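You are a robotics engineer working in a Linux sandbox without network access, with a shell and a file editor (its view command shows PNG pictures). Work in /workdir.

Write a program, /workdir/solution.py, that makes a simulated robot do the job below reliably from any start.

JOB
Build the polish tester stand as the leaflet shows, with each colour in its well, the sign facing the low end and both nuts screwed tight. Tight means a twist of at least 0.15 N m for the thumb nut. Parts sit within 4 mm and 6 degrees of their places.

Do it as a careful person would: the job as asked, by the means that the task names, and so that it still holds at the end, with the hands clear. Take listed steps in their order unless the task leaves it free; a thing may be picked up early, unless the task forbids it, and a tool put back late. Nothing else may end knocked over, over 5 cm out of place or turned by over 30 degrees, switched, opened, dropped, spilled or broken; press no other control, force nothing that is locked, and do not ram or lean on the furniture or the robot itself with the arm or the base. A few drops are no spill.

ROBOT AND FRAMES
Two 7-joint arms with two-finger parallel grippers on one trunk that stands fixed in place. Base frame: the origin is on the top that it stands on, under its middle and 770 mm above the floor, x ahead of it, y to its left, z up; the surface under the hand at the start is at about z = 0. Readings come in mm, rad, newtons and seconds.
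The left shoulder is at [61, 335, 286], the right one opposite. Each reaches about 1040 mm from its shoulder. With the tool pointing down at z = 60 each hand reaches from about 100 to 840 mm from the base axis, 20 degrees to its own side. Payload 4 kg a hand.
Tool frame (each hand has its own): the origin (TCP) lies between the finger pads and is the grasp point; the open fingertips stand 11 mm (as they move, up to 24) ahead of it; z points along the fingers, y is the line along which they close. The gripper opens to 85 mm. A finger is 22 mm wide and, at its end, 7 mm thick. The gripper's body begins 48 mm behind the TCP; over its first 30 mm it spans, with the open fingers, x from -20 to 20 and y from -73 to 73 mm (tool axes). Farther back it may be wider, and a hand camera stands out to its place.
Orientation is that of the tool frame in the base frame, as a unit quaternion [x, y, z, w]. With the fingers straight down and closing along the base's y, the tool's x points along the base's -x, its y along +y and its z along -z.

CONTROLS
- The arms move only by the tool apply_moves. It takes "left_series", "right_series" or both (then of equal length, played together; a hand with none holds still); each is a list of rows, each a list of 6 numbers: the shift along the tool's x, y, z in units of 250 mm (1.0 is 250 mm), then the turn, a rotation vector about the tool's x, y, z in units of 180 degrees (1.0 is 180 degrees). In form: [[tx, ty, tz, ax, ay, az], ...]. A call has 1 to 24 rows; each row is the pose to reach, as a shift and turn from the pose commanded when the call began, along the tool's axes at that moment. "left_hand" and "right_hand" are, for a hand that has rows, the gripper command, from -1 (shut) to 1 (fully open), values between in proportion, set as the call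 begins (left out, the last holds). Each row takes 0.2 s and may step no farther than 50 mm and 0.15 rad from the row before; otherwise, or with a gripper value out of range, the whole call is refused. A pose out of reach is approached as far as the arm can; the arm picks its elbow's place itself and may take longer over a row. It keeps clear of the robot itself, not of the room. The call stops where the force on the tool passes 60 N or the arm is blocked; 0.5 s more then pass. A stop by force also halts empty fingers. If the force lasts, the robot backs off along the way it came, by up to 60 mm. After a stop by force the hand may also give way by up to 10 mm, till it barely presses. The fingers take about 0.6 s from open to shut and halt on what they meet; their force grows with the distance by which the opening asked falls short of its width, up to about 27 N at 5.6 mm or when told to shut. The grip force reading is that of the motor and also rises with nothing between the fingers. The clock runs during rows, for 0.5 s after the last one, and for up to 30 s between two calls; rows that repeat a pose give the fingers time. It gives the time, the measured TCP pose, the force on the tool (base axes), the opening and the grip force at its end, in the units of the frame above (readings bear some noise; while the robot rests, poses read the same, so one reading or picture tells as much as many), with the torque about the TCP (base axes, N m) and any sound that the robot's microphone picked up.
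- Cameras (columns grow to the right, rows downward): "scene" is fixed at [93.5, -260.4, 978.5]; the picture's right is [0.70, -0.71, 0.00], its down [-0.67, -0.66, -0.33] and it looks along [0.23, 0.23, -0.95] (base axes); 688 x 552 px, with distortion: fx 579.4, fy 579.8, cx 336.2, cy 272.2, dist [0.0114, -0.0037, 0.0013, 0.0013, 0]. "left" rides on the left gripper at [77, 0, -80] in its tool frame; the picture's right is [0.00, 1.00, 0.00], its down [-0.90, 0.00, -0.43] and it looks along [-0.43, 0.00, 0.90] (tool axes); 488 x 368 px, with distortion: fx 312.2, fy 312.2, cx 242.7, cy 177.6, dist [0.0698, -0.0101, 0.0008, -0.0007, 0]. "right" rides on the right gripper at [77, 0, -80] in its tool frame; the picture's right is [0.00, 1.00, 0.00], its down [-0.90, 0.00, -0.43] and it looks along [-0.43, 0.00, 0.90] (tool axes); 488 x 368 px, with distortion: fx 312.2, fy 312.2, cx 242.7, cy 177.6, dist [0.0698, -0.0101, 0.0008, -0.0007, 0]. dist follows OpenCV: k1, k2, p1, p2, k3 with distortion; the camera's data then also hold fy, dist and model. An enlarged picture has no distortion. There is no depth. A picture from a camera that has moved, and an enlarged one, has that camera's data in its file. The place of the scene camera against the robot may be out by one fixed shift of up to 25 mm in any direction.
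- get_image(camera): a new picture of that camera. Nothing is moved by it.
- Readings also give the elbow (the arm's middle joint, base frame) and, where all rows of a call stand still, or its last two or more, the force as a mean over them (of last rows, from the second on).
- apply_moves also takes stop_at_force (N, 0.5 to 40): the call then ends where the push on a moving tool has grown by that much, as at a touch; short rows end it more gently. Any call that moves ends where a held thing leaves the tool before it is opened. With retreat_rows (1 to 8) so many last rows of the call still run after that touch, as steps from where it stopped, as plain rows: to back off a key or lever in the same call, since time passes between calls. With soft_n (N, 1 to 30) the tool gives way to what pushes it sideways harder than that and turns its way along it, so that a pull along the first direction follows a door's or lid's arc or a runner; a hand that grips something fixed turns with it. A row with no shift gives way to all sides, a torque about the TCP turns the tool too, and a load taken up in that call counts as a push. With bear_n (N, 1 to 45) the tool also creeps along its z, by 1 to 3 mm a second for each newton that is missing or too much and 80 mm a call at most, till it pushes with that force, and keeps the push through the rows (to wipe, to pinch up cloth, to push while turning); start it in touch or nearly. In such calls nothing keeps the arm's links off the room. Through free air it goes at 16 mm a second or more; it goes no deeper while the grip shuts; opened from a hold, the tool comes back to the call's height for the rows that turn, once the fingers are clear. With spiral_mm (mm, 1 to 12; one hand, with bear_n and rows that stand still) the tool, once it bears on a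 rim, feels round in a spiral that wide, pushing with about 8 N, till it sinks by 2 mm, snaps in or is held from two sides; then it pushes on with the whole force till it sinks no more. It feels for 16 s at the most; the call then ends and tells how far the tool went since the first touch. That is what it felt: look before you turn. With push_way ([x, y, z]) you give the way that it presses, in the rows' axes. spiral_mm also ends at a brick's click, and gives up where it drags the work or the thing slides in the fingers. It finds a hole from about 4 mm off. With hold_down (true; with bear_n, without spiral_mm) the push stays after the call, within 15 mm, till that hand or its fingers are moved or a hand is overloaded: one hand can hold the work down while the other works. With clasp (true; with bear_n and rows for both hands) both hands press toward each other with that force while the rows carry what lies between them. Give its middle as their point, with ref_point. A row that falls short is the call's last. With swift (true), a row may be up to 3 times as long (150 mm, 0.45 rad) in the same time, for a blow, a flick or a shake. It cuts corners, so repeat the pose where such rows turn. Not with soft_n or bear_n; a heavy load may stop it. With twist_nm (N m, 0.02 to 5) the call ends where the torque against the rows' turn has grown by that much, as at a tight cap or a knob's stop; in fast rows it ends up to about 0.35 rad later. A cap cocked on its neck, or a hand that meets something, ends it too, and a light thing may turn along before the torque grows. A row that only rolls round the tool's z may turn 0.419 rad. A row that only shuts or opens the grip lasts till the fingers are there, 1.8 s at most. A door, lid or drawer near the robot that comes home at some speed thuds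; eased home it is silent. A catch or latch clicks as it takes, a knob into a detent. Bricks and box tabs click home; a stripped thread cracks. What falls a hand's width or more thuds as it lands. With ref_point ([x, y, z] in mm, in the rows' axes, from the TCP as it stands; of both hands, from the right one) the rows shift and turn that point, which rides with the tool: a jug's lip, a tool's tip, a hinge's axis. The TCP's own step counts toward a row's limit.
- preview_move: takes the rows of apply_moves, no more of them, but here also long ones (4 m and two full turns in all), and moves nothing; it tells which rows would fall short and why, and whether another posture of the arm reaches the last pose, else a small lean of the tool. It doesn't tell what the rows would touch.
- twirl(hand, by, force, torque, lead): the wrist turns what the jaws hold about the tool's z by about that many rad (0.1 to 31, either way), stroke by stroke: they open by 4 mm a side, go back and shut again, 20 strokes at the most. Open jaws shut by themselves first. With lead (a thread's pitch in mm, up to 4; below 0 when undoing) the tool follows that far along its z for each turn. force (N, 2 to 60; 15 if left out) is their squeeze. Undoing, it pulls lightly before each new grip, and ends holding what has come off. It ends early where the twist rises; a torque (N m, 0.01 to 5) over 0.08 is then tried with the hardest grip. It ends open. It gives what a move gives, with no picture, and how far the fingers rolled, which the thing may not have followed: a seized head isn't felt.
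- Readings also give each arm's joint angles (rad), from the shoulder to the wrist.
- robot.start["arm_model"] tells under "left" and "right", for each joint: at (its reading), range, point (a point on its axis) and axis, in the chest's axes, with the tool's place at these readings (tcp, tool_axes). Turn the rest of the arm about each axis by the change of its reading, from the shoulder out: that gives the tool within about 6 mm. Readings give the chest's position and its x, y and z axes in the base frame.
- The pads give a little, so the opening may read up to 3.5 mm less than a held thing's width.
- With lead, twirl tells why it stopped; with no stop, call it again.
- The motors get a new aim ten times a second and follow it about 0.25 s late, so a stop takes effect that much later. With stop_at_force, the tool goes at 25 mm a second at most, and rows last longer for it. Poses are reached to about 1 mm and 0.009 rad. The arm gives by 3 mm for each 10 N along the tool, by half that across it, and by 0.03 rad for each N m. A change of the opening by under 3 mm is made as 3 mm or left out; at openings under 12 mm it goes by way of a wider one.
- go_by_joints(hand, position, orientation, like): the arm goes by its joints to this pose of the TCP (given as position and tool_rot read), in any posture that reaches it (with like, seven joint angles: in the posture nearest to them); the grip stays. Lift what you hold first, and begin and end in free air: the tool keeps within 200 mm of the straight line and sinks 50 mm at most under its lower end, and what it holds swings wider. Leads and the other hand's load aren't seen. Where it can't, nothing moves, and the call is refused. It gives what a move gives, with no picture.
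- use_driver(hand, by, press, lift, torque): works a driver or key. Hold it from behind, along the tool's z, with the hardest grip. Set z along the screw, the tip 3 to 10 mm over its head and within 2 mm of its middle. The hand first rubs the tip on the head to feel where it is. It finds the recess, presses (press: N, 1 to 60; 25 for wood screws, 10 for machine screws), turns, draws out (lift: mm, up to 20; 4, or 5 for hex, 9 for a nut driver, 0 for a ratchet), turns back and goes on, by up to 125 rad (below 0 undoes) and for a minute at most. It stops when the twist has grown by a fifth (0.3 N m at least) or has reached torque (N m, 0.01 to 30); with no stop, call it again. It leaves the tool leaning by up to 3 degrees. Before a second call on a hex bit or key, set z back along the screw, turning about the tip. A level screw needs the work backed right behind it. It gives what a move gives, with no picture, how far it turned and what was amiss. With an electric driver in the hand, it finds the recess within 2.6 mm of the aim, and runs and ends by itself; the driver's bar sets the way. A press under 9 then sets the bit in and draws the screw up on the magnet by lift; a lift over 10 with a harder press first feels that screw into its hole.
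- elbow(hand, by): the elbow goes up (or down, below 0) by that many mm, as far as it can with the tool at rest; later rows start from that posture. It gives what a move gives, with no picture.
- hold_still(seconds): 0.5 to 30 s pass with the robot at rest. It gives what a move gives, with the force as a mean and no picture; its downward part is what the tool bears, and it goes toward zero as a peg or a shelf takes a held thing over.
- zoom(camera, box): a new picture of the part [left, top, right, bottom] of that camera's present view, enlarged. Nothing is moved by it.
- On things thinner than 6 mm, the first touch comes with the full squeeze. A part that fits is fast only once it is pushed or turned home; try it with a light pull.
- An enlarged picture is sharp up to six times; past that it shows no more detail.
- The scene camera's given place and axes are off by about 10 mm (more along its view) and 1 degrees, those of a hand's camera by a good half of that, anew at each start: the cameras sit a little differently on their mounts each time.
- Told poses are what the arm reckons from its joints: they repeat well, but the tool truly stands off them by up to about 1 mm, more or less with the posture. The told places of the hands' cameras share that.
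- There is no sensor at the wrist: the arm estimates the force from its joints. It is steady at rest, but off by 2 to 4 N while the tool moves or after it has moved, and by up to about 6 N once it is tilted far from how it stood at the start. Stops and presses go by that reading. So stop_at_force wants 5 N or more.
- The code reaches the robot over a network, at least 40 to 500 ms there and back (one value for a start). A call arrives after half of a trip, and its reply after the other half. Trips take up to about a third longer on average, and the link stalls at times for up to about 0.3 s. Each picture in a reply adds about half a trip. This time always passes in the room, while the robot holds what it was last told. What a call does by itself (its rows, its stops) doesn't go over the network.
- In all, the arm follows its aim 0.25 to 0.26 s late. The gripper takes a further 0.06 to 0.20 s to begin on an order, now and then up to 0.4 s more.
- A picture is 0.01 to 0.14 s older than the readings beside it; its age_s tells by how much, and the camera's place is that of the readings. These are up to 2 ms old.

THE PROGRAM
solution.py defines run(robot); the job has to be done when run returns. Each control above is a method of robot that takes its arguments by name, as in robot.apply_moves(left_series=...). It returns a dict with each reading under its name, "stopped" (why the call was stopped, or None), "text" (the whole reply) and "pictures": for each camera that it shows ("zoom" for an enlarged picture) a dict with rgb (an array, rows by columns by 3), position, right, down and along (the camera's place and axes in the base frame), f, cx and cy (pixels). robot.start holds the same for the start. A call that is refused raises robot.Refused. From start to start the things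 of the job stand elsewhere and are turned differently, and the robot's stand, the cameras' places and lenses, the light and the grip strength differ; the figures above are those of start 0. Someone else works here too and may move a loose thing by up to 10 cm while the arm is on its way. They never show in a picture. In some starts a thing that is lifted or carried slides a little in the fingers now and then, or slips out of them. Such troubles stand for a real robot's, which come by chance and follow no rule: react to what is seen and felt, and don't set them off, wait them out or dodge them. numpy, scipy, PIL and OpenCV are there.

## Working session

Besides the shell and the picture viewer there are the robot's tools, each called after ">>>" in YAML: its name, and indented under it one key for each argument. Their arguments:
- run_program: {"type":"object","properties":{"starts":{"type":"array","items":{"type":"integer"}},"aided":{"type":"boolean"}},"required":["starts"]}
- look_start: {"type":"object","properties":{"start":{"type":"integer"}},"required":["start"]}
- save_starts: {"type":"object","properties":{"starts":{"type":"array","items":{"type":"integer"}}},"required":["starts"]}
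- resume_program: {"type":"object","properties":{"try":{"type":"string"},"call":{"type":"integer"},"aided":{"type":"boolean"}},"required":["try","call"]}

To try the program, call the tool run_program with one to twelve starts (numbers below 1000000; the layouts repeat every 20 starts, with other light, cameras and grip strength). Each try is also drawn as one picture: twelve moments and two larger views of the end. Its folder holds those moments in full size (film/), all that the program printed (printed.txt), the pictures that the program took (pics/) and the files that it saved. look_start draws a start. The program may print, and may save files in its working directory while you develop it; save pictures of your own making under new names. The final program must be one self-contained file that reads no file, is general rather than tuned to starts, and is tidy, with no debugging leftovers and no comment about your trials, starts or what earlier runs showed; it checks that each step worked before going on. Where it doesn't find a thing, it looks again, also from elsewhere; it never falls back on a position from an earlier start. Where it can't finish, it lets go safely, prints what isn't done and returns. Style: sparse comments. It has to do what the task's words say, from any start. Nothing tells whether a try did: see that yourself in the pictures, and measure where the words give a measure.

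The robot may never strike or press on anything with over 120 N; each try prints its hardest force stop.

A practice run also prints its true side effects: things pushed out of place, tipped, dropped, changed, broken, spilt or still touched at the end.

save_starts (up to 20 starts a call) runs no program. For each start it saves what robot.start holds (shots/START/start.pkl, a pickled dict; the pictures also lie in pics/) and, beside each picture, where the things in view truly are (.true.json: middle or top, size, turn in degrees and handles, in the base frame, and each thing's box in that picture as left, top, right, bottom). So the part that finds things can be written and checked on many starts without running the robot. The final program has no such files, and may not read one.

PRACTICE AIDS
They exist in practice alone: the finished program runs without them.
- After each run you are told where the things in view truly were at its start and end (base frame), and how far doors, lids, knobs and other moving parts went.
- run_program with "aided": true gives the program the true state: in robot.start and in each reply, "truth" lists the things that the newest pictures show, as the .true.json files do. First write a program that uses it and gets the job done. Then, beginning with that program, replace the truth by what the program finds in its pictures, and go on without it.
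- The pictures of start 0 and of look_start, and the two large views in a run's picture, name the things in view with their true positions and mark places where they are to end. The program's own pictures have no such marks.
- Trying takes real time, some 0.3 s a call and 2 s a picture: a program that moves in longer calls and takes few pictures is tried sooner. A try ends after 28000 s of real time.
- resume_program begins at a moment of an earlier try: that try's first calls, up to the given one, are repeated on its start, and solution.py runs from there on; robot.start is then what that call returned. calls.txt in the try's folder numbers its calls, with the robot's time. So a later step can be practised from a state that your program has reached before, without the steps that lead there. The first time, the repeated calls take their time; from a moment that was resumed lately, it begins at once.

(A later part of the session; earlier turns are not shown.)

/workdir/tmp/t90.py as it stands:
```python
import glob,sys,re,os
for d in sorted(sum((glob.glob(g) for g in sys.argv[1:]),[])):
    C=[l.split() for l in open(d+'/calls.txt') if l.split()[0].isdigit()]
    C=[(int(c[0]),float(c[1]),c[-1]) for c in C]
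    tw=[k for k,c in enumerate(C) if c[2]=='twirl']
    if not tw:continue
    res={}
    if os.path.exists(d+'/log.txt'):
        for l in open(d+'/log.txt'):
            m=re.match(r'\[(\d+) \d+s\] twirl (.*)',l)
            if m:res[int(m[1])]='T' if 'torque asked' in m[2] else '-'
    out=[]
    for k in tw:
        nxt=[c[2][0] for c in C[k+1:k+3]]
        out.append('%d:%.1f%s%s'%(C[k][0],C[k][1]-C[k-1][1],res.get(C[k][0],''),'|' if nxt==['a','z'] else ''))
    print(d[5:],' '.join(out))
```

>>> run_program:
  starts: [261,262,263,265,266,267,268,270,272,274,276,278]
  aided: false

```text
start 261: the program ran to its end; ended at 1453 s after 629 calls; force stops 0; side effects: none; picture: runs/039_start261/film.png
truly, at the start (base frame, mm): tester stand base middle [380.0, -93.0, 14.0], turned 93.0 degrees; stepped side middle [405.0, -380.0, 93.0], turned -90.0 degrees; well tray middle [225.0, 150.0, 16.0], turned -86.0 degrees; stepped side middle [405.0, -435.0, 93.0], turned -90.0 degrees; well tray middle [299.0, 155.0, 16.0], turned -86.0 degrees; notched brace middle [368.0, 160.0, 26.0], turned -86.0 degrees; header sign middle [457.0, 212.0, 36.0], turned -96.0 degrees; red polish tester middle [399.0, -322.0, 44.0], turned -85.0 degrees; orange polish tester middle [461.0, -339.0, 44.0], turned 174.0 degrees; yellow polish tester middle [362.0, -237.0, 44.0], turned -4.0 degrees; green polish tester middle [494.0, -266.0, 44.0], turned -26.0 degrees; blue polish tester middle [275.0, -250.0, 44.0], turned -90.0 degrees; purple polish tester middle [273.0, -300.0, 44.0], turned -14.0 degrees; thumb nut middle [294.0, -373.0, 18.0], turned -113.0 degrees; thumb nut middle [247.0, -435.0, 18.0], turned 28.0 degrees; polish board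 middle [365.0, -340.0, 10.0], turned -90.0 degrees
truly, at the end (base frame, mm): tester stand base middle [381.0, -93.0, 14.0], turned 93.0 degrees; stepped side middle [385.0, -166.0, 99.0], turned 93.0 degrees; well tray middle [423.0, -91.0, 56.0], turned -87.0 degrees; stepped side middle [377.0, -19.0, 99.0], turned 93.0 degrees; well tray middle [372.0, -94.0, 90.0], turned 93.0 degrees; notched brace middle [355.0, -94.0, 64.0], turned -87.0 degrees; header sign middle [326.0, -95.0, 192.0], turned 93.0 degrees; red polish tester middle [427.0, -136.0, 88.0], turned -70.0 degrees; orange polish tester middle [425.0, -90.0, 88.0], turned -131.0 degrees; yellow polish tester middle [422.0, -46.0, 88.0], turned 148.0 degrees; green polish tester middle [376.0, -137.0, 122.0], turned 109.0 degrees; blue polish tester middle [373.0, -95.0, 122.0], turned -102.0 degrees; purple polish tester middle [370.0, -50.0, 122.0], turned -41.0 degrees; thumb nut middle [322.0, -21.0, 182.0], turned -165.0 degrees; thumb nut middle [330.0, -169.0, 182.0], turned -116.0 degrees; stand parts board middle [336.0, 157.0, 10.0], turned -86.0 degrees
brace: it doesn't go in from this grip

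start 262: the program ran to its end; ended at 1058 s after 569 calls; force stops 0; side effects: none; picture: runs/039_start262/film.png
truly, at the start (base frame, mm): tester stand base middle [317.0, 45.0, 14.0], turned 156.0 degrees; stepped side middle [355.0, -280.0, 93.0], turned -90.0 degrees; well tray middle [189.0, 298.0, 16.0], turned -63.0 degrees; stepped side middle [355.0, -335.0, 93.0], turned -90.0 degrees; well tray middle [296.0, 320.0, 16.0], turned -75.0 degrees; notched brace middle [350.0, 308.0, 26.0], turned -84.0 degrees; header sign middle [420.0, 315.0, 36.0], turned -84.0 degrees; red polish tester middle [411.0, -187.0, 44.0], turned -122.0 degrees; orange polish tester middle [210.0, -227.0, 44.0], turned -99.0 degrees; yellow polish tester middle [300.0, -150.0, 44.0], turned -90.0 degrees; green polish tester middle [401.0, -245.0, 44.0], turned -84.0 degrees; blue polish tester middle [225.0, -150.0, 44.0], turned -90.0 degrees; purple polish tester middle [300.0, -210.0, 44.0], turned -90.0 degrees; thumb nut middle [225.0, -287.0, 18.0], turned -100.0 degrees; thumb nut middle [220.0, -335.0, 18.0], turned -90.0 degrees; polish board middle [315.0, -240.0, 10.0], turned -90.0 degrees
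truly, at the end (base frame, mm): tester stand base middle [317.0, 45.0, 14.0], turned 156.0 degrees; stepped side middle [383.0, 14.0, 99.0], turned 156.0 degrees; well tray middle [334.0, 83.0, 56.0], turned 156.0 degrees; stepped side middle [249.0, 75.0, 99.0], turned 156.0 degrees; well tray middle [313.0, 36.0, 90.0], turned -24.0 degrees; notched brace middle [305.0, 21.0, 64.0], turned -24.0 degrees; header sign middle [293.0, -5.0, 192.0], turned 156.0 degrees; red polish tester middle [375.0, 67.0, 88.0], turned 50.0 degrees; orange polish tester middle [334.0, 83.0, 88.0], turned 41.0 degrees; yellow polish tester middle [292.0, 103.0, 88.0], turned 76.0 degrees; green polish tester middle [354.0, 17.0, 122.0], turned 115.0 degrees; blue polish tester middle [313.0, 37.0, 122.0], turned 51.0 degrees; purple polish tester middle [272.0, 55.0, 122.0], turned 96.0 degrees; thumb nut middle [227.0, 25.0, 182.0], turned 24.0 degrees; thumb nut middle [361.0, -36.0, 182.0], turned 7.0 degrees; leaflet middle [650.0, -65.0, 133.0], turned -87.0 degrees

start 263: the program ran to its end; ended at 1348 s after 656 calls; force stops 0; side effects: none; picture: runs/039_start263/film.png
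truly, at the start (base frame, mm): tester stand base middle [347.0, -136.0, 14.0], turned -2.0 degrees; stepped side middle [414.0, -426.0, 93.0], turned -88.0 degrees; well tray middle [257.0, 89.0, 16.0], turned -89.0 degrees; stepped side middle [415.0, -481.0, 93.0], turned -88.0 degrees; well tray middle [331.0, 90.0, 16.0], turned -89.0 degrees; notched brace middle [401.0, 91.0, 26.0], turned -89.0 degrees; header sign middle [472.0, 92.0, 36.0], turned -89.0 degrees; red polish tester middle [461.0, -300.0, 44.0], turned 29.0 degrees; orange polish tester middle [189.0, -358.0, 16.0], turned 92.0 degrees; yellow polish tester middle [355.0, -297.0, 44.0], turned -88.0 degrees; green polish tester middle [497.0, -364.0, 44.0], turned 93.0 degrees; blue polish tester middle [280.0, -300.0, 44.0], turned -88.0 degrees; purple polish tester middle [356.0, -357.0, 44.0], turned -88.0 degrees; thumb nut middle [262.0, -441.0, 18.0], turned 43.0 degrees; thumb nut middle [233.0, -512.0, 10.0], turned 63.0 degrees; stand parts board middle [367.0, 91.0, 10.0], turned -89.0 degrees
truly, at the end (base frame, mm): tester stand base middle [348.0, -137.0, 14.0], turned -2.0 degrees; stepped side middle [273.0, -134.0, 99.0], turned -2.0 degrees; well tray middle [346.0, -179.0, 56.0], turned 179.0 degrees; stepped side middle [422.0, -139.0, 99.0], turned -2.0 degrees; well tray middle [347.0, -127.0, 90.0], turned 179.0 degrees; notched brace middle [348.0, -110.0, 64.0], turned 178.0 degrees; header sign middle [349.0, -81.0, 192.0], turned -1.0 degrees; red polish tester middle [301.0, -179.0, 88.0], turned -3.0 degrees; orange polish tester middle [347.0, -179.0, 88.0], turned 120.0 degrees; yellow polish tester middle [392.0, -179.0, 88.0], turned -150.0 degrees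; green polish tester middle [302.0, -128.0, 122.0], turned 134.0 degrees; blue polish tester middle [348.0, -128.0, 122.0], turned -105.0 degrees; purple polish tester middle [393.0, -128.0, 122.0], turned -135.0 degrees; thumb nut middle [275.0, -79.0, 182.0], turned -60.0 degrees; thumb nut middle [424.0, -84.0, 182.0], turned -101.0 degrees; polish board middle [372.0, -387.0, 10.0], turned -88.0 degrees
nut: it doesn't look as expected

start 265: the program ran to its end; ended at 1417 s after 775 calls; force stops 0; side effects: none; picture: runs/039_start265/film.png
truly, at the start (base frame, mm): tester stand base middle [328.0, 93.0, 14.0], turned -63.0 degrees; stepped side middle [405.0, -230.0, 93.0], turned -90.0 degrees; well tray middle [227.0, 337.0, 16.0], turned -90.0 degrees; stepped side middle [405.0, -285.0, 93.0], turned -90.0 degrees; well tray middle [300.0, 352.0, 16.0], turned -90.0 degrees; notched brace middle [371.0, 337.0, 26.0], turned -90.0 degrees; header sign middle [464.0, 334.0, 36.0], turned -102.0 degrees; red polish tester middle [487.0, -152.0, 44.0], turned -154.0 degrees; orange polish tester middle [526.0, -91.0, 33.0], turned 90.0 degrees; yellow polish tester middle [350.0, -100.0, 44.0], turned -90.0 degrees; green polish tester middle [174.0, -134.0, 16.0], turned 94.0 degrees; blue polish tester middle [409.0, -147.0, 44.0], turned 175.0 degrees; purple polish tester middle [286.0, -119.0, 44.0], turned 112.0 degrees; thumb nut middle [345.0, -181.0, 18.0], turned 55.0 degrees; thumb nut middle [293.0, -304.0, 18.0], turned 162.0 degrees; polish board middle [365.0, -190.0, 10.0], turned -90.0 degrees
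truly, at the end (base frame, mm): tester stand base middle [330.0, 94.0, 14.0], turned -62.0 degrees; stepped side middle [295.0, 158.0, 99.0], turned -62.0 degrees; well tray middle [338.0, 98.0, 90.0], turned 119.0 degrees; stepped side middle [365.0, 29.0, 99.0], turned -62.0 degrees; well tray middle [293.0, 73.0, 56.0], turned 119.0 degrees; notched brace middle [353.0, 106.0, 64.0], turned 118.0 degrees; header sign middle [380.0, 119.0, 192.0], turned -61.0 degrees; red polish tester middle [271.0, 112.0, 88.0], turned -157.0 degrees; orange polish tester middle [292.0, 74.0, 88.0], turned -77.0 degrees; yellow polish tester middle [315.0, 34.0, 88.0], turned -90.0 degrees; green polish tester middle [315.0, 138.0, 122.0], turned 37.0 degrees; blue polish tester middle [337.0, 98.0, 122.0], turned 53.0 degrees; purple polish tester middle [359.0, 57.0, 122.0], turned 17.0 degrees; thumb nut middle [414.0, 55.0, 182.0], turned 111.0 degrees; thumb nut middle [344.0, 185.0, 182.0], turned -52.0 degrees; polish board middle [365.0, -190.0, 10.0], turned -90.0 degrees
orange tester: it doesn't go in from this grip
orange tester: it slipped out of the fingers
nut: it doesn't look as expected
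nut: it doesn't go in from this grip

start 266: the program ran to its end; ended at 1141 s after 632 calls; force stops 0; side effects: none; picture: runs/039_start266/film.png
truly, at the start (base frame, mm): tester stand base middle [212.0, -126.0, 14.0], turned 150.0 degrees; stepped side middle [305.0, -430.0, 93.0], turned -90.0 degrees; well tray middle [125.0, 155.0, 16.0], turned 71.0 degrees; stepped side middle [305.0, -485.0, 93.0], turned -90.0 degrees; well tray middle [218.0, 113.0, 16.0], turned -90.0 degrees; notched brace middle [288.0, 114.0, 26.0], turned -90.0 degrees; header sign middle [434.0, 123.0, 8.0], turned -94.0 degrees; red polish tester middle [311.0, -287.0, 44.0], turned -155.0 degrees; orange polish tester middle [154.0, -334.0, 44.0], turned 2.0 degrees; yellow polish tester middle [374.0, -353.0, 44.0], turned -157.0 degrees; green polish tester middle [249.0, -290.0, 44.0], turned -50.0 degrees; blue polish tester middle [286.0, -387.0, 44.0], turned -159.0 degrees; purple polish tester middle [220.0, -384.0, 44.0], turned -178.0 degrees; thumb nut middle [170.0, -425.0, 18.0], turned -90.0 degrees; thumb nut middle [164.0, -504.0, 18.0], turned -134.0 degrees; leaflet middle [547.0, -51.0, 133.0], turned -95.0 degrees
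truly, at the end (base frame, mm): tester stand base middle [211.0, -126.0, 14.0], turned 151.0 degrees; stepped side middle [275.0, -163.0, 99.0], turned 151.0 degrees; well tray middle [206.0, -134.0, 90.0], turned -29.0 degrees; stepped side middle [147.0, -90.0, 99.0], turned 151.0 degrees; well tray middle [232.0, -89.0, 56.0], turned 150.0 degrees; notched brace middle [198.0, -149.0, 64.0], turned -29.0 degrees; header sign middle [183.0, -174.0, 192.0], turned 150.0 degrees; red polish tester middle [272.0, -111.0, 88.0], turned 85.0 degrees; orange polish tester middle [233.0, -91.0, 88.0], turned -104.0 degrees; yellow polish tester middle [194.0, -67.0, 88.0], turned 99.0 degrees; green polish tester middle [246.0, -156.0, 122.0], turned 175.0 degrees; blue polish tester middle [206.0, -134.0, 122.0], turned -128.0 degrees; purple polish tester middle [168.0, -111.0, 122.0], turned -73.0 degrees; thumb nut middle [248.0, -211.0, 182.0], turned -58.0 degrees; thumb nut middle [120.0, -138.0, 182.0], turned 137.0 degrees; stand parts board middle [254.0, 114.0, 10.0], turned -90.0 degrees

start 267: the program ran to its end; ended at 2035 s after 903 calls; force stops 0; side effects: none; picture: runs/039_start267/film.png
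truly, at the start (base frame, mm): tester stand base middle [326.0, 51.0, 14.0], turned 24.0 degrees; stepped side middle [363.0, -278.0, 93.0], turned -88.0 degrees; well tray middle [197.0, 318.0, 16.0], turned -91.0 degrees; stepped side middle [365.0, -333.0, 93.0], turned -88.0 degrees; well tray middle [271.0, 317.0, 16.0], turned -91.0 degrees; notched brace middle [341.0, 315.0, 26.0], turned -91.0 degrees; header sign middle [412.0, 313.0, 36.0], turned -91.0 degrees; red polish tester middle [327.0, -243.0, 44.0], turned -167.0 degrees; orange polish tester middle [251.0, -207.0, 44.0], turned 113.0 degrees; yellow polish tester middle [444.0, -194.0, 44.0], turned 144.0 degrees; green polish tester middle [290.0, -155.0, 44.0], turned 14.0 degrees; blue polish tester middle [228.0, -153.0, 44.0], turned -88.0 degrees; purple polish tester middle [432.0, -138.0, 44.0], turned 120.0 degrees; thumb nut middle [226.0, -268.0, 18.0], turned -99.0 degrees; thumb nut middle [230.0, -338.0, 18.0], turned -88.0 degrees; leaflet middle [596.0, 58.0, 133.0], turned -89.0 degrees
truly, at the end (base frame, mm): tester stand base middle [325.0, 49.0, 14.0], turned 24.0 degrees; stepped side middle [257.0, 20.0, 99.0], turned 23.0 degrees; well tray middle [321.0, 57.0, 90.0], turned -157.0 degrees; stepped side middle [393.0, 78.0, 99.0], turned 23.0 degrees; well tray middle [342.0, 9.0, 56.0], turned -157.0 degrees; notched brace middle [315.0, 73.0, 64.0], turned 23.0 degrees; header sign middle [302.0, 99.0, 192.0], turned 24.0 degrees; red polish tester middle [300.0, -10.0, 88.0], turned -143.0 degrees; orange polish tester middle [341.0, 8.0, 88.0], turned 107.0 degrees; yellow polish tester middle [382.0, 27.0, 88.0], turned 108.0 degrees; green polish tester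 middle [280.0, 37.0, 122.0], turned 158.0 degrees; blue polish tester middle [320.0, 55.0, 122.0], turned -110.0 degrees; purple polish tester middle [362.0, 75.0, 122.0], turned 166.0 degrees; thumb nut middle [371.0, 129.0, 182.0], turned -105.0 degrees; thumb nut middle [235.0, 71.0, 182.0], turned -34.0 degrees; stand parts board middle [307.0, 316.0, 10.0], turned -91.0 degrees
nut: it slipped out of the fingers
nut: it lies otherwise than it seemed
nut: it slipped out of the fingers
nut: it lies otherwise than it seemed
nut: there is no way to take it
nut: it lies otherwise than it seemed
nut: it doesn't go in from this grip
nut: it slipped out of the fingers
sign: it doesn't sit in its place
nut: it lies otherwise than it seemed
nut: it slipped out of the fingers

start 268: the program ran to its end; ended at 1011 s after 554 calls; force stops 0; side effects: none; picture: runs/039_start268/film.png
truly, at the start (base frame, mm): tester stand base middle [281.0, 72.0, 14.0], turned -93.0 degrees; stepped side middle [355.0, -280.0, 93.0], turned -90.0 degrees; well tray middle [177.0, 286.0, 16.0], turned 75.0 degrees; stepped side middle [355.0, -335.0, 93.0], turned -90.0 degrees; well tray middle [278.0, 300.0, 16.0], turned -90.0 degrees; notched brace middle [348.0, 300.0, 26.0], turned -90.0 degrees; header sign middle [442.0, 252.0, 36.0], turned -78.0 degrees; red polish tester middle [375.0, -150.0, 44.0], turned -90.0 degrees; orange polish tester middle [202.0, -214.0, 44.0], turned -96.0 degrees; yellow polish tester middle [438.0, -201.0, 44.0], turned -110.0 degrees; green polish tester middle [338.0, -214.0, 44.0], turned -62.0 degrees; blue polish tester middle [187.0, -160.0, 44.0], turned 33.0 degrees; purple polish tester middle [269.0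, -176.0, 44.0], turned -113.0 degrees; thumb nut middle [205.0, -270.0, 18.0], turned 147.0 degrees; thumb nut middle [207.0, -348.0, 18.0], turned -27.0 degrees; leaflet middle [615.0, 70.0, 133.0], turned -82.0 degrees
truly, at the end (base frame, mm): tester stand base middle [280.0, 72.0, 14.0], turned -93.0 degrees; stepped side middle [284.0, 146.0, 99.0], turned -94.0 degrees; well tray middle [289.0, 72.0, 90.0], turned 87.0 degrees; stepped side middle [276.0, -2.0, 99.0], turned -94.0 degrees; well tray middle [237.0, 75.0, 56.0], turned -93.0 degrees; notched brace middle [305.0, 70.0, 64.0], turned 87.0 degrees; header sign middle [335.0, 70.0, 192.0], turned -92.0 degrees; red polish tester middle [239.0, 121.0, 88.0], turned 176.0 degrees; orange polish tester middle [238.0, 74.0, 88.0], turned -159.0 degrees; yellow polish tester middle [235.0, 30.0, 88.0], turned 136.0 degrees; green polish tester middle [290.0, 117.0, 122.0], turned -154.0 degrees; blue polish tester middle [289.0, 73.0, 122.0], turned 150.0 degrees; purple polish tester middle [287.0, 26.0, 122.0], turned 125.0 degrees; thumb nut middle [331.0, -5.0, 182.0], turned -136.0 degrees; thumb nut middle [339.0, 143.0, 182.0], turned -174.0 degrees; polish board middle [315.0, -240.0, 10.0], turned -90.0 degrees

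start 270: the program ran to its end; ended at 1113 s after 549 calls; force stops 0; side effects: none; picture: runs/039_start270/film.png
truly, at the start (base frame, mm): tester stand base middle [269.0, 41.0, 14.0], turned 28.0 degrees; stepped side middle [365.0, -277.0, 93.0], turned -85.0 degrees; well tray middle [182.0, 286.0, 16.0], turned -91.0 degrees; stepped side middle [370.0, -332.0, 93.0], turned -85.0 degrees; well tray middle [271.0, 304.0, 16.0], turned -101.0 degrees; notched brace middle [326.0, 285.0, 26.0], turned -91.0 degrees; header sign middle [411.0, 337.0, 36.0], turned -107.0 degrees; red polish tester middle [374.0, -146.0, 44.0], turned -85.0 degrees; orange polish tester middle [230.0, -218.0, 44.0], turned -85.0 degrees; yellow polish tester middle [300.0, -152.0, 44.0], turned -85.0 degrees; green polish tester middle [424.0, -175.0, 44.0], turned -91.0 degrees; blue polish tester middle [356.0, -211.0, 44.0], turned 87.0 degrees; purple polish tester middle [432.0, -232.0, 44.0], turned 85.0 degrees; thumb nut middle [216.0, -178.0, 18.0], turned 5.0 degrees; thumb nut middle [213.0, -362.0, 18.0], turned 100.0 degrees; polish board middle [322.0, -241.0, 10.0], turned -85.0 degrees
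truly, at the end (base frame, mm): tester stand base middle [269.0, 41.0, 14.0], turned 28.0 degrees; stepped side middle [204.0, 5.0, 99.0], turned 28.0 degrees; well tray middle [264.0, 49.0, 90.0], turned -151.0 degrees; stepped side middle [334.0, 77.0, 99.0], turned 28.0 degrees; well tray middle [289.0, 3.0, 56.0], turned -151.0 degrees; notched brace middle [256.0, 64.0, 64.0], turned 29.0 degrees; header sign middle [242.0, 89.0, 192.0], turned 30.0 degrees; red polish tester middle [248.0, -18.0, 88.0], turned -86.0 degrees; orange polish tester middle [288.0, 3.0, 88.0], turned -42.0 degrees; yellow polish tester middle [329.0, 25.0, 88.0], turned -41.0 degrees; green polish tester middle [225.0, 27.0, 122.0], turned -33.0 degrees; blue polish tester middle [263.0, 48.0, 122.0], turned 116.0 degrees; purple polish tester middle [303.0, 70.0, 122.0], turned 70.0 degrees; thumb nut middle [308.0, 125.0, 182.0], turned -27.0 degrees; thumb nut middle [177.0, 54.0, 182.0], turned 51.0 degrees; stand parts board middle [292.0, 285.0, 10.0], turned -91.0 degrees

start 272: the program ran to its end; ended at 1087 s after 570 calls; force stops 0; side effects: none; picture: runs/039_start272/film.png
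truly, at the start (base frame, mm): tester stand base middle [368.0, 103.0, 14.0], turned -5.0 degrees; stepped side middle [405.0, -230.0, 93.0], turned -90.0 degrees; well tray middle [225.0, 341.0, 16.0], turned -122.0 degrees; stepped side middle [405.0, -285.0, 93.0], turned -90.0 degrees; well tray middle [325.0, 316.0, 16.0], turned -90.0 degrees; notched brace middle [395.0, 316.0, 26.0], turned -90.0 degrees; header sign middle [460.0, 369.0, 36.0], turned 67.0 degrees; red polish tester middle [449.0, -86.0, 44.0], turned -162.0 degrees; orange polish tester middle [275.0, -160.0, 44.0], turned -90.0 degrees; yellow polish tester middle [350.0, -100.0, 44.0], turned -90.0 degrees; green polish tester middle [449.0, -191.0, 44.0], turned -179.0 degrees; blue polish tester middle [400.0, -160.0, 44.0], turned -161.0 degrees; purple polish tester middle [350.0, -160.0, 44.0], turned -90.0 degrees; thumb nut middle [304.0, -225.0, 18.0], turned 124.0 degrees; polish board middle [365.0, -190.0, 10.0], turned -90.0 degrees; leaflet middle [703.0, 13.0, 133.0], turned -96.0 degrees
truly, at the end (base frame, mm): tester stand base middle [368.0, 103.0, 14.0], turned -5.0 degrees; stepped side middle [295.0, 109.0, 99.0], turned -5.0 degrees; well tray middle [368.0, 112.0, 90.0], turned 175.0 degrees; stepped side middle [442.0, 96.0, 99.0], turned -5.0 degrees; well tray middle [364.0, 59.0, 56.0], turned -5.0 degrees; notched brace middle [371.0, 128.0, 64.0], turned -5.0 degrees; header sign middle [374.0, 158.0, 192.0], turned -5.0 degrees; red polish tester middle [319.0, 64.0, 88.0], turned -92.0 degrees; orange polish tester middle [364.0, 59.0, 88.0], turned -140.0 degrees; yellow polish tester middle [410.0, 54.0, 88.0], turned -66.0 degrees; green polish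 tester middle [324.0, 114.0, 122.0], turned 160.0 degrees; blue polish tester middle [369.0, 111.0, 122.0], turned -167.0 degrees; purple polish tester middle [413.0, 107.0, 122.0], turned -125.0 degrees; thumb nut middle [447.0, 151.0, 182.0], turned 41.0 degrees; thumb nut middle [300.0, 164.0, 182.0], turned -174.0 degrees; stand parts board middle [361.0, 316.0, 10.0], turned -90.0 degrees
truly, parts that move: sand satin eyeshadow palette lid turns from 0 (shut) to 115 (open) degrees: -0 at the start, -0 to -0 on the way, -0 at the end; white drawer unit top drawer slides from 0 (shut) to 250 (open) mm: -0 at the start, -0 to -0 on the way, -0 at the end

start 274: the program ran to its end; ended at 1164 s after 631 calls; force stops 0; side effects: none; picture: runs/039_start274/film.png
truly, at the start (base frame, mm): tester stand base middle [307.0, -99.0, 14.0], turned 1.0 degrees; stepped side middle [363.0, -426.0, 93.0], turned -90.0 degrees; well tray middle [187.0, 134.0, 16.0], turned 90.0 degrees; stepped side middle [362.0, -481.0, 93.0], turned -90.0 degrees; well tray middle [285.0, 150.0, 16.0], turned -95.0 degrees; notched brace middle [355.0, 143.0, 26.0], turned -95.0 degrees; header sign middle [448.0, 188.0, 36.0], turned -62.0 degrees; red polish tester middle [438.0, -307.0, 44.0], turned 180.0 degrees; orange polish tester middle [233.0, -355.0, 44.0], turned -90.0 degrees; yellow polish tester middle [385.0, -289.0, 44.0], turned -55.0 degrees; green polish tester middle [384.0, -378.0, 44.0], turned -124.0 degrees; blue polish tester middle [233.0, -295.0, 44.0], turned -90.0 degrees; purple polish tester middle [296.0, -386.0, 44.0], turned -110.0 degrees; thumb nut middle [204.0, -421.0, 18.0], turned -143.0 degrees; thumb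 nut middle [201.0, -485.0, 18.0], turned -117.0 degrees; polish board middle [323.0, -386.0, 10.0], turned -90.0 degrees
truly, at the end (base frame, mm): tester stand base middle [308.0, -99.0, 14.0], turned 0.0 degrees; stepped side middle [234.0, -101.0, 99.0], turned 1.0 degrees; well tray middle [307.0, -92.0, 90.0], turned 1.0 degrees; stepped side middle [382.0, -99.0, 99.0], turned 0.0 degrees; well tray middle [308.0, -144.0, 56.0], turned 1.0 degrees; notched brace middle [307.0, -74.0, 64.0], turned -179.0 degrees; header sign middle [307.0, -45.0, 192.0], turned 1.0 degrees; red polish tester middle [262.0, -146.0, 88.0], turned 105.0 degrees; orange polish tester middle [307.0, -145.0, 88.0], turned -140.0 degrees; yellow polish tester middle [353.0, -144.0, 88.0], turned 21.0 degrees; green polish tester middle [263.0, -93.0, 122.0], turned -65.0 degrees; blue polish tester middle [306.0, -92.0, 122.0], turned 172.0 degrees; purple polish tester middle [351.0, -92.0, 122.0], turned 175.0 degrees; thumb nut middle [381.0, -44.0, 182.0], turned -44.0 degrees; thumb nut middle [233.0, -46.0, 182.0], turned 15.0 degrees; stand parts board middle [321.0, 147.0, 10.0], turned -95.0 degrees
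tray: it slipped out of the fingers

start 276: the program ran to its end; ended at 1131 s after 563 calls; force stops 0; side effects: none; picture: runs/039_start276/film.png
truly, at the start (base frame, mm): tester stand base middle [345.0, 95.0, 14.0], turned -112.0 degrees; stepped side middle [405.0, -230.0, 93.0], turned -90.0 degrees; well tray middle [233.0, 384.0, 16.0], turned 78.0 degrees; stepped side middle [405.0, -285.0, 93.0], turned -90.0 degrees; well tray middle [323.0, 345.0, 16.0], turned -85.0 degrees; notched brace middle [393.0, 351.0, 26.0], turned -85.0 degrees; header sign middle [467.0, 324.0, 36.0], turned 102.0 degrees; red polish tester middle [536.0, -85.0, 25.0], turned 97.0 degrees; orange polish tester middle [237.0, -152.0, 44.0], turned -72.0 degrees; yellow polish tester middle [366.0, -181.0, 44.0], turned -80.0 degrees; green polish tester middle [348.0, -101.0, 44.0], turned -172.0 degrees; blue polish tester middle [419.0, -109.0, 44.0], turned 128.0 degrees; purple polish tester middle [256.0, -90.0, 44.0], turned 125.0 degrees; thumb nut middle [291.0, -238.0, 18.0], turned -125.0 degrees; thumb nut middle [270.0, -285.0, 18.0], turned -90.0 degrees; leaflet middle [681.0, -1.0, 133.0], turned -105.0 degrees
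truly, at the end (base frame, mm): tester stand base middle [344.0, 96.0, 14.0], turned -112.0 degrees; stepped side middle [371.0, 164.0, 99.0], turned -112.0 degrees; well tray middle [303.0, 113.0, 56.0], turned 68.0 degrees; stepped side middle [316.0, 27.0, 99.0], turned -112.0 degrees; well tray middle [352.0, 94.0, 90.0], turned 68.0 degrees; notched brace middle [368.0, 86.0, 64.0], turned 68.0 degrees; header sign middle [395.0, 75.0, 192.0], turned -112.0 degrees; red polish tester middle [321.0, 155.0, 88.0], turned -21.0 degrees; orange polish tester middle [303.0, 113.0, 88.0], turned -138.0 degrees; yellow polish tester middle [287.0, 70.0, 88.0], turned -161.0 degrees; green polish tester middle [367.0, 135.0, 122.0], turned -177.0 degrees; blue polish tester middle [351.0, 94.0, 122.0], turned -149.0 degrees; purple polish tester middle [335.0, 51.0, 122.0], turned 28.0 degrees; thumb nut middle [367.0, 7.0, 182.0], turned -68.0 degrees; thumb nut middle [422.0, 144.0, 182.0], turned 128.0 degrees; stand parts board middle [358.0, 348.0, 10.0], turned -85.0 degrees

start 278: the program ran to its end; ended at 1147 s after 610 calls; force stops 0; side effects: none; picture: runs/039_start278/film.png
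truly, at the start (base frame, mm): tester stand base middle [382.0, -145.0, 14.0], turned -92.0 degrees; stepped side middle [405.0, -430.0, 93.0], turned -90.0 degrees; well tray middle [247.0, 132.0, 16.0], turned 86.0 degrees; stepped side middle [405.0, -485.0, 93.0], turned -90.0 degrees; well tray middle [332.0, 78.0, 16.0], turned -88.0 degrees; notched brace middle [402.0, 80.0, 26.0], turned -88.0 degrees; header sign middle [453.0, 82.0, 36.0], turned 95.0 degrees; red polish tester middle [358.0, -292.0, 44.0], turned 155.0 degrees; orange polish tester middle [246.0, -367.0, 44.0], turned 109.0 degrees; yellow polish tester middle [442.0, -360.0, 44.0], turned -71.0 degrees; green polish tester middle [543.0, -386.0, 15.0], turned -88.0 degrees; blue polish tester middle [310.0, -310.0, 44.0], turned 179.0 degrees; purple polish tester middle [380.0, -391.0, 44.0], turned -112.0 degrees; thumb nut middle [270.0, -425.0, 18.0], turned -90.0 degrees; thumb nut middle [270.0, -485.0, 18.0], turned -90.0 degrees; hair roller middle [350.0, -754.0, 133.0], turned -180.0 degrees
truly, at the end (base frame, mm): tester stand base middle [383.0, -145.0, 14.0], turned -92.0 degrees; stepped side middle [385.0, -72.0, 99.0], turned -92.0 degrees; well tray middle [392.0, -146.0, 90.0], turned -92.0 degrees; stepped side middle [381.0, -219.0, 99.0], turned -92.0 degrees; well tray middle [341.0, -144.0, 56.0], turned 89.0 degrees; notched brace middle [410.0, -146.0, 64.0], turned 89.0 degrees; header sign middle [438.0, -148.0, 192.0], turned -92.0 degrees; red polish tester middle [341.0, -100.0, 88.0], turned 105.0 degrees; orange polish tester middle [340.0, -145.0, 88.0], turned 18.0 degrees; yellow polish tester middle [341.0, -188.0, 88.0], turned -132.0 degrees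; green polish tester middle [393.0, -102.0, 122.0], turned 86.0 degrees; blue polish tester middle [391.0, -147.0, 122.0], turned 71.0 degrees; purple polish tester middle [392.0, -191.0, 122.0], turned 95.0 degrees; thumb nut middle [440.0, -73.0, 182.0], turned -135.0 degrees; thumb nut middle [436.0, -221.0, 182.0], turned 141.0 degrees; polish board middle [365.0, -390.0, 10.0], turned -90.0 degrees
nut: it doesn't look as expected
```

```bash
cd /workdir && cmp solution.py tmp/solution_039.py && echo same && timeout 60 python3 tmp/t90.py 'runs/039*' ; cat tmp/chk036.py; ls -d runs/039*
```

```text
same
039_start261 483:16.4 493:14.8| 615:12.3|
039_start262 382:6.2 445:13.1| 555:12.0|
039_start263 516:12.6| 643:13.2|
039_start265 531:11.9| 686:6.1 694:6.0 756:12.8|
039_start266 498:11.9| 618:13.3|
039_start267 779:6.2 784:12.9| 890:12.0|
039_start268 431:12.1| 497:6.0 540:12.6|
039_start270 432:11.9| 535:12.7|
039_start272 455:12.0| 557:12.0|
039_start274 489:12.0| 616:12.1|
039_start276 420:7.5 430:6.9 435:6.8 440:7.2 445:12.0| 550:12.4|
039_start278 445:6.1 473:11.8| 582:6.7 597:11.9|
import numpy as np
D={240:[(332,14,-18),(262,36,99,-18),(402,-9,99,-18),(318,-26,56,-18),(335,23,90,-18),(340,38,64,-18),(349,66,192,-18),(275,-11,88),(318,-27,88),(362,-40,88),(292,35,122),(335,22,122),(377,8,122),(279,88,182),(419,43,182)],
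242:[(317,45,156),(384,15,99,156),(250,74,99,156),(335,83,56,156),(314,35,90,-24),(306,20,64,-24),(294,-5,192,156),(376,66,88),(335,85,88),(295,102,88),(355,17,122),(315,35,122),(274,53,122),(227,24,182),(362,-36,182)],
243:[(349,-138,-3),(275,-135,99,-3),(423,-142,99,-3),(346,-182,56,-3),(349,-130,90,177),(350,-113,64,177),(351,-84,192,-2),(301,-181,88),(345,-183,88),(391,-185,88),(303,-128,122),(349,-131,122),(394,-133,122),(426,-87,182),(277,-80,182)],
244:[(335,-133,-162),(405,-110,99,-162),(264,-155,99,-162),(321,-92,56,18),(337,-142,90,-162),(342,-158,64,-162),(350,-186,192,-162),(363,-78,88),(320,-94,88),(278,-106,88),(379,-129,122),(337,-142,122),(294,-155,122),(422,-162,182),(281,-208,182)],
245:[(328,93,-63),(294,159,99,-63),(361,28,99,-63),(289,74,56,117),(334,98,90,117),(350,105,64,-63),(376,117,192,-62),(269,115,88),(289,75,88),(309,34,88),(314,137,122),(336,97,122),(354,58,122),(410,53,182),(343,184,182)],
249:[(228,-95,8),(155,-104,99,8),(301,-85,99,8),(234,-138,56,8),(226,-87,90,-172),(224,-69,64,-172),(220,-40,192,8),(190,-143,88),(234,-139,88),(279,-132,88),(182,-93,122),(225,-87,122),(271,-82,122),(293,-31,182),(147,-50,182)],
251:[(333,-106,-77),(316,-33,99,-77),(350,-177,99,-77),(292,-114,56,-77),(343,-102,90,103),(359,-99,64,-77),(386,-94,192,-77),(282,-71,88),(291,-115,88),(303,-158,88),(331,-60,122),(342,-104,122),(352,-148,122),(404,-165,182),(370,-21,182)],
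253:[(313,47,91),(314,-27,99,91),(311,121,99,91),(356,48,56,-89),(304,46,90,-89),(286,47,64,91),(257,47,192,91),(358,2,88),(355,49,88),(355,91,88),(306,1,122),(303,46,122),(303,90,122),(259,-28,182),(256,120,182)],
256:[(345,96,-112),(373,164,99,-112),(317,27,99,-112),(306,112,56,68),(353,92,90,68),(369,85,64,68),(396,74,192,-112),(324,153,88),(306,112,88),(288,70,88),(369,134,122),(354,93,122),(336,49,122),(368,6,182),(424,143,182)],
257:[(303,31,162),(373,7,99,162),(233,54,99,162),(317,71,56,-19),(301,21,90,-19),(295,6,64,-19),(286,-21,192,161),(360,55,88),(317,71,88),(276,86,88),(344,6,122),(302,21,122),(259,36,122),(356,-45,182),(216,2,182)],
259:[(286,-120,-14),(214,-103,99,-14),(357,-139,99,-14),(275,-163,56,-14),(287,-113,90,166),(292,-96,64,166),(299,-68,192,-14),(231,-154,88),(275,-163,88),(319,-175,88),(242,-103,122),(286,-114,122),(330,-124,122),(228,-49,182),(371,-85,182)]}
N=[('side',74,0,99),('side',74,0,99),('low',0,-43,56),('high',0,9,90),('brace',0,26,64),('sign',0,55,192)]+[(c,x,y,z) for cs,y,z in (('ROY',-43,88),('GBP',9,122)) for c,x in zip(cs,(-45,0,45))]+[('nut',74,55,182)]*2
for s,(b,*ps) in D.items():
    a=np.radians(b[2]);R=np.array([[np.cos(a),np.sin(a)],[-np.sin(a),np.cos(a)]]);e=[];w=[];sg=[]
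    for (n,*t),p in zip(N,ps):
        q=R@(np.array(p[:2])-b[:2])
        if n in('side','nut'):sg.append(np.sign(q[0]));q[0]=abs(q[0])
        e.append((round(float(np.linalg.norm(np.r_[q,p[2]]-t)),1),n))
        if len(p)>3:m=360 if n in('side','sign') else 180;w.append(abs((p[3]-b[2]+m/2)%m-m/2))
    print(s,'worst',max(e),'yaw',max(w),sum(sg[:2])==0==sum(sg[2:]))
runs/039_start261
runs/039_start262
runs/039_start263
runs/039_start265
runs/039_start266
runs/039_start267
runs/039_start268
runs/039_start270
runs/039_start272
runs/039_start274
runs/039_start276
runs/039_start278
```

```bash
cd /workdir && ls runs/039_start274 | head -20; ls runs/039_start274/film | head -30; ls runs | grep 039; tail -5 runs/039_start274/printed.txt; echo; for d in runs/039_start*/; do echo "$d: $(grep -ci 'not done' $d/printed.txt)  $(tail -1 $d/printed.txt)"; done; cat tmp/t90.py
```

```text
calls.txt
film
film.png
pics
printed.txt
solution.py
00_0s.png
01_37s.png
02_75s.png
03_129s.png
04_190s.png
05_275s.png
06_359s.png
07_503s.png
08_694s.png
09_857s.png
10_1008s.png
11_1164s.png
039_start261
039_start262
039_start263
039_start265
039_start266
039_start267
039_start268
039_start270
039_start272
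039_start274
039_start276
039_start278
tray: it slipped out of the fingers

runs/039_start261/: 0  brace: it doesn't go in from this grip
runs/039_start262/: 0  
runs/039_start263/: 0  nut: it doesn't look as expected
runs/039_start265/: 0  nut: it doesn't go in from this grip
runs/039_start266/: 0  
runs/039_start267/: 0  nut: it slipped out of the fingers
runs/039_start268/: 0  
runs/039_start270/: 0  
runs/039_start272/: 0  
runs/039_start274/: 0  tray: it slipped out of the fingers
runs/039_start276/: 0  
runs/039_start278/: 0  nut: it doesn't look as expected
import glob,sys,re,os
for d in sorted(sum((glob.glob(g) for g in sys.argv[1:]),[])):
    C=[l.split() for l in open(d+'/calls.txt') if l.split()[0].isdigit()]
    C=[(int(c[0]),float(c[1]),c[-1]) for c in C]
    tw=[k for k,c in enumerate(C) if c[2]=='twirl']
    if not tw:continue
    res={}
    if os.path.exists(d+'/log.txt'):
        for l in open(d+'/log.txt'):
            m=re.match(r'\[(\d+) \d+s\] twirl (.*)',l)
            if m:res[int(m[1])]='T' if 'torque asked' in m[2] else '-'
    out=[]
    for k in tw:
        nxt=[c[2][0] for c in C[k+1:k+3]]
        out.append('%d:%.1f%s%s'%(C[k][0],C[k][1]-C[k-1][1],res.get(C[k][0],''),'|' if nxt==['a','z'] else ''))
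    print(d[5:],' '.join(out))
```

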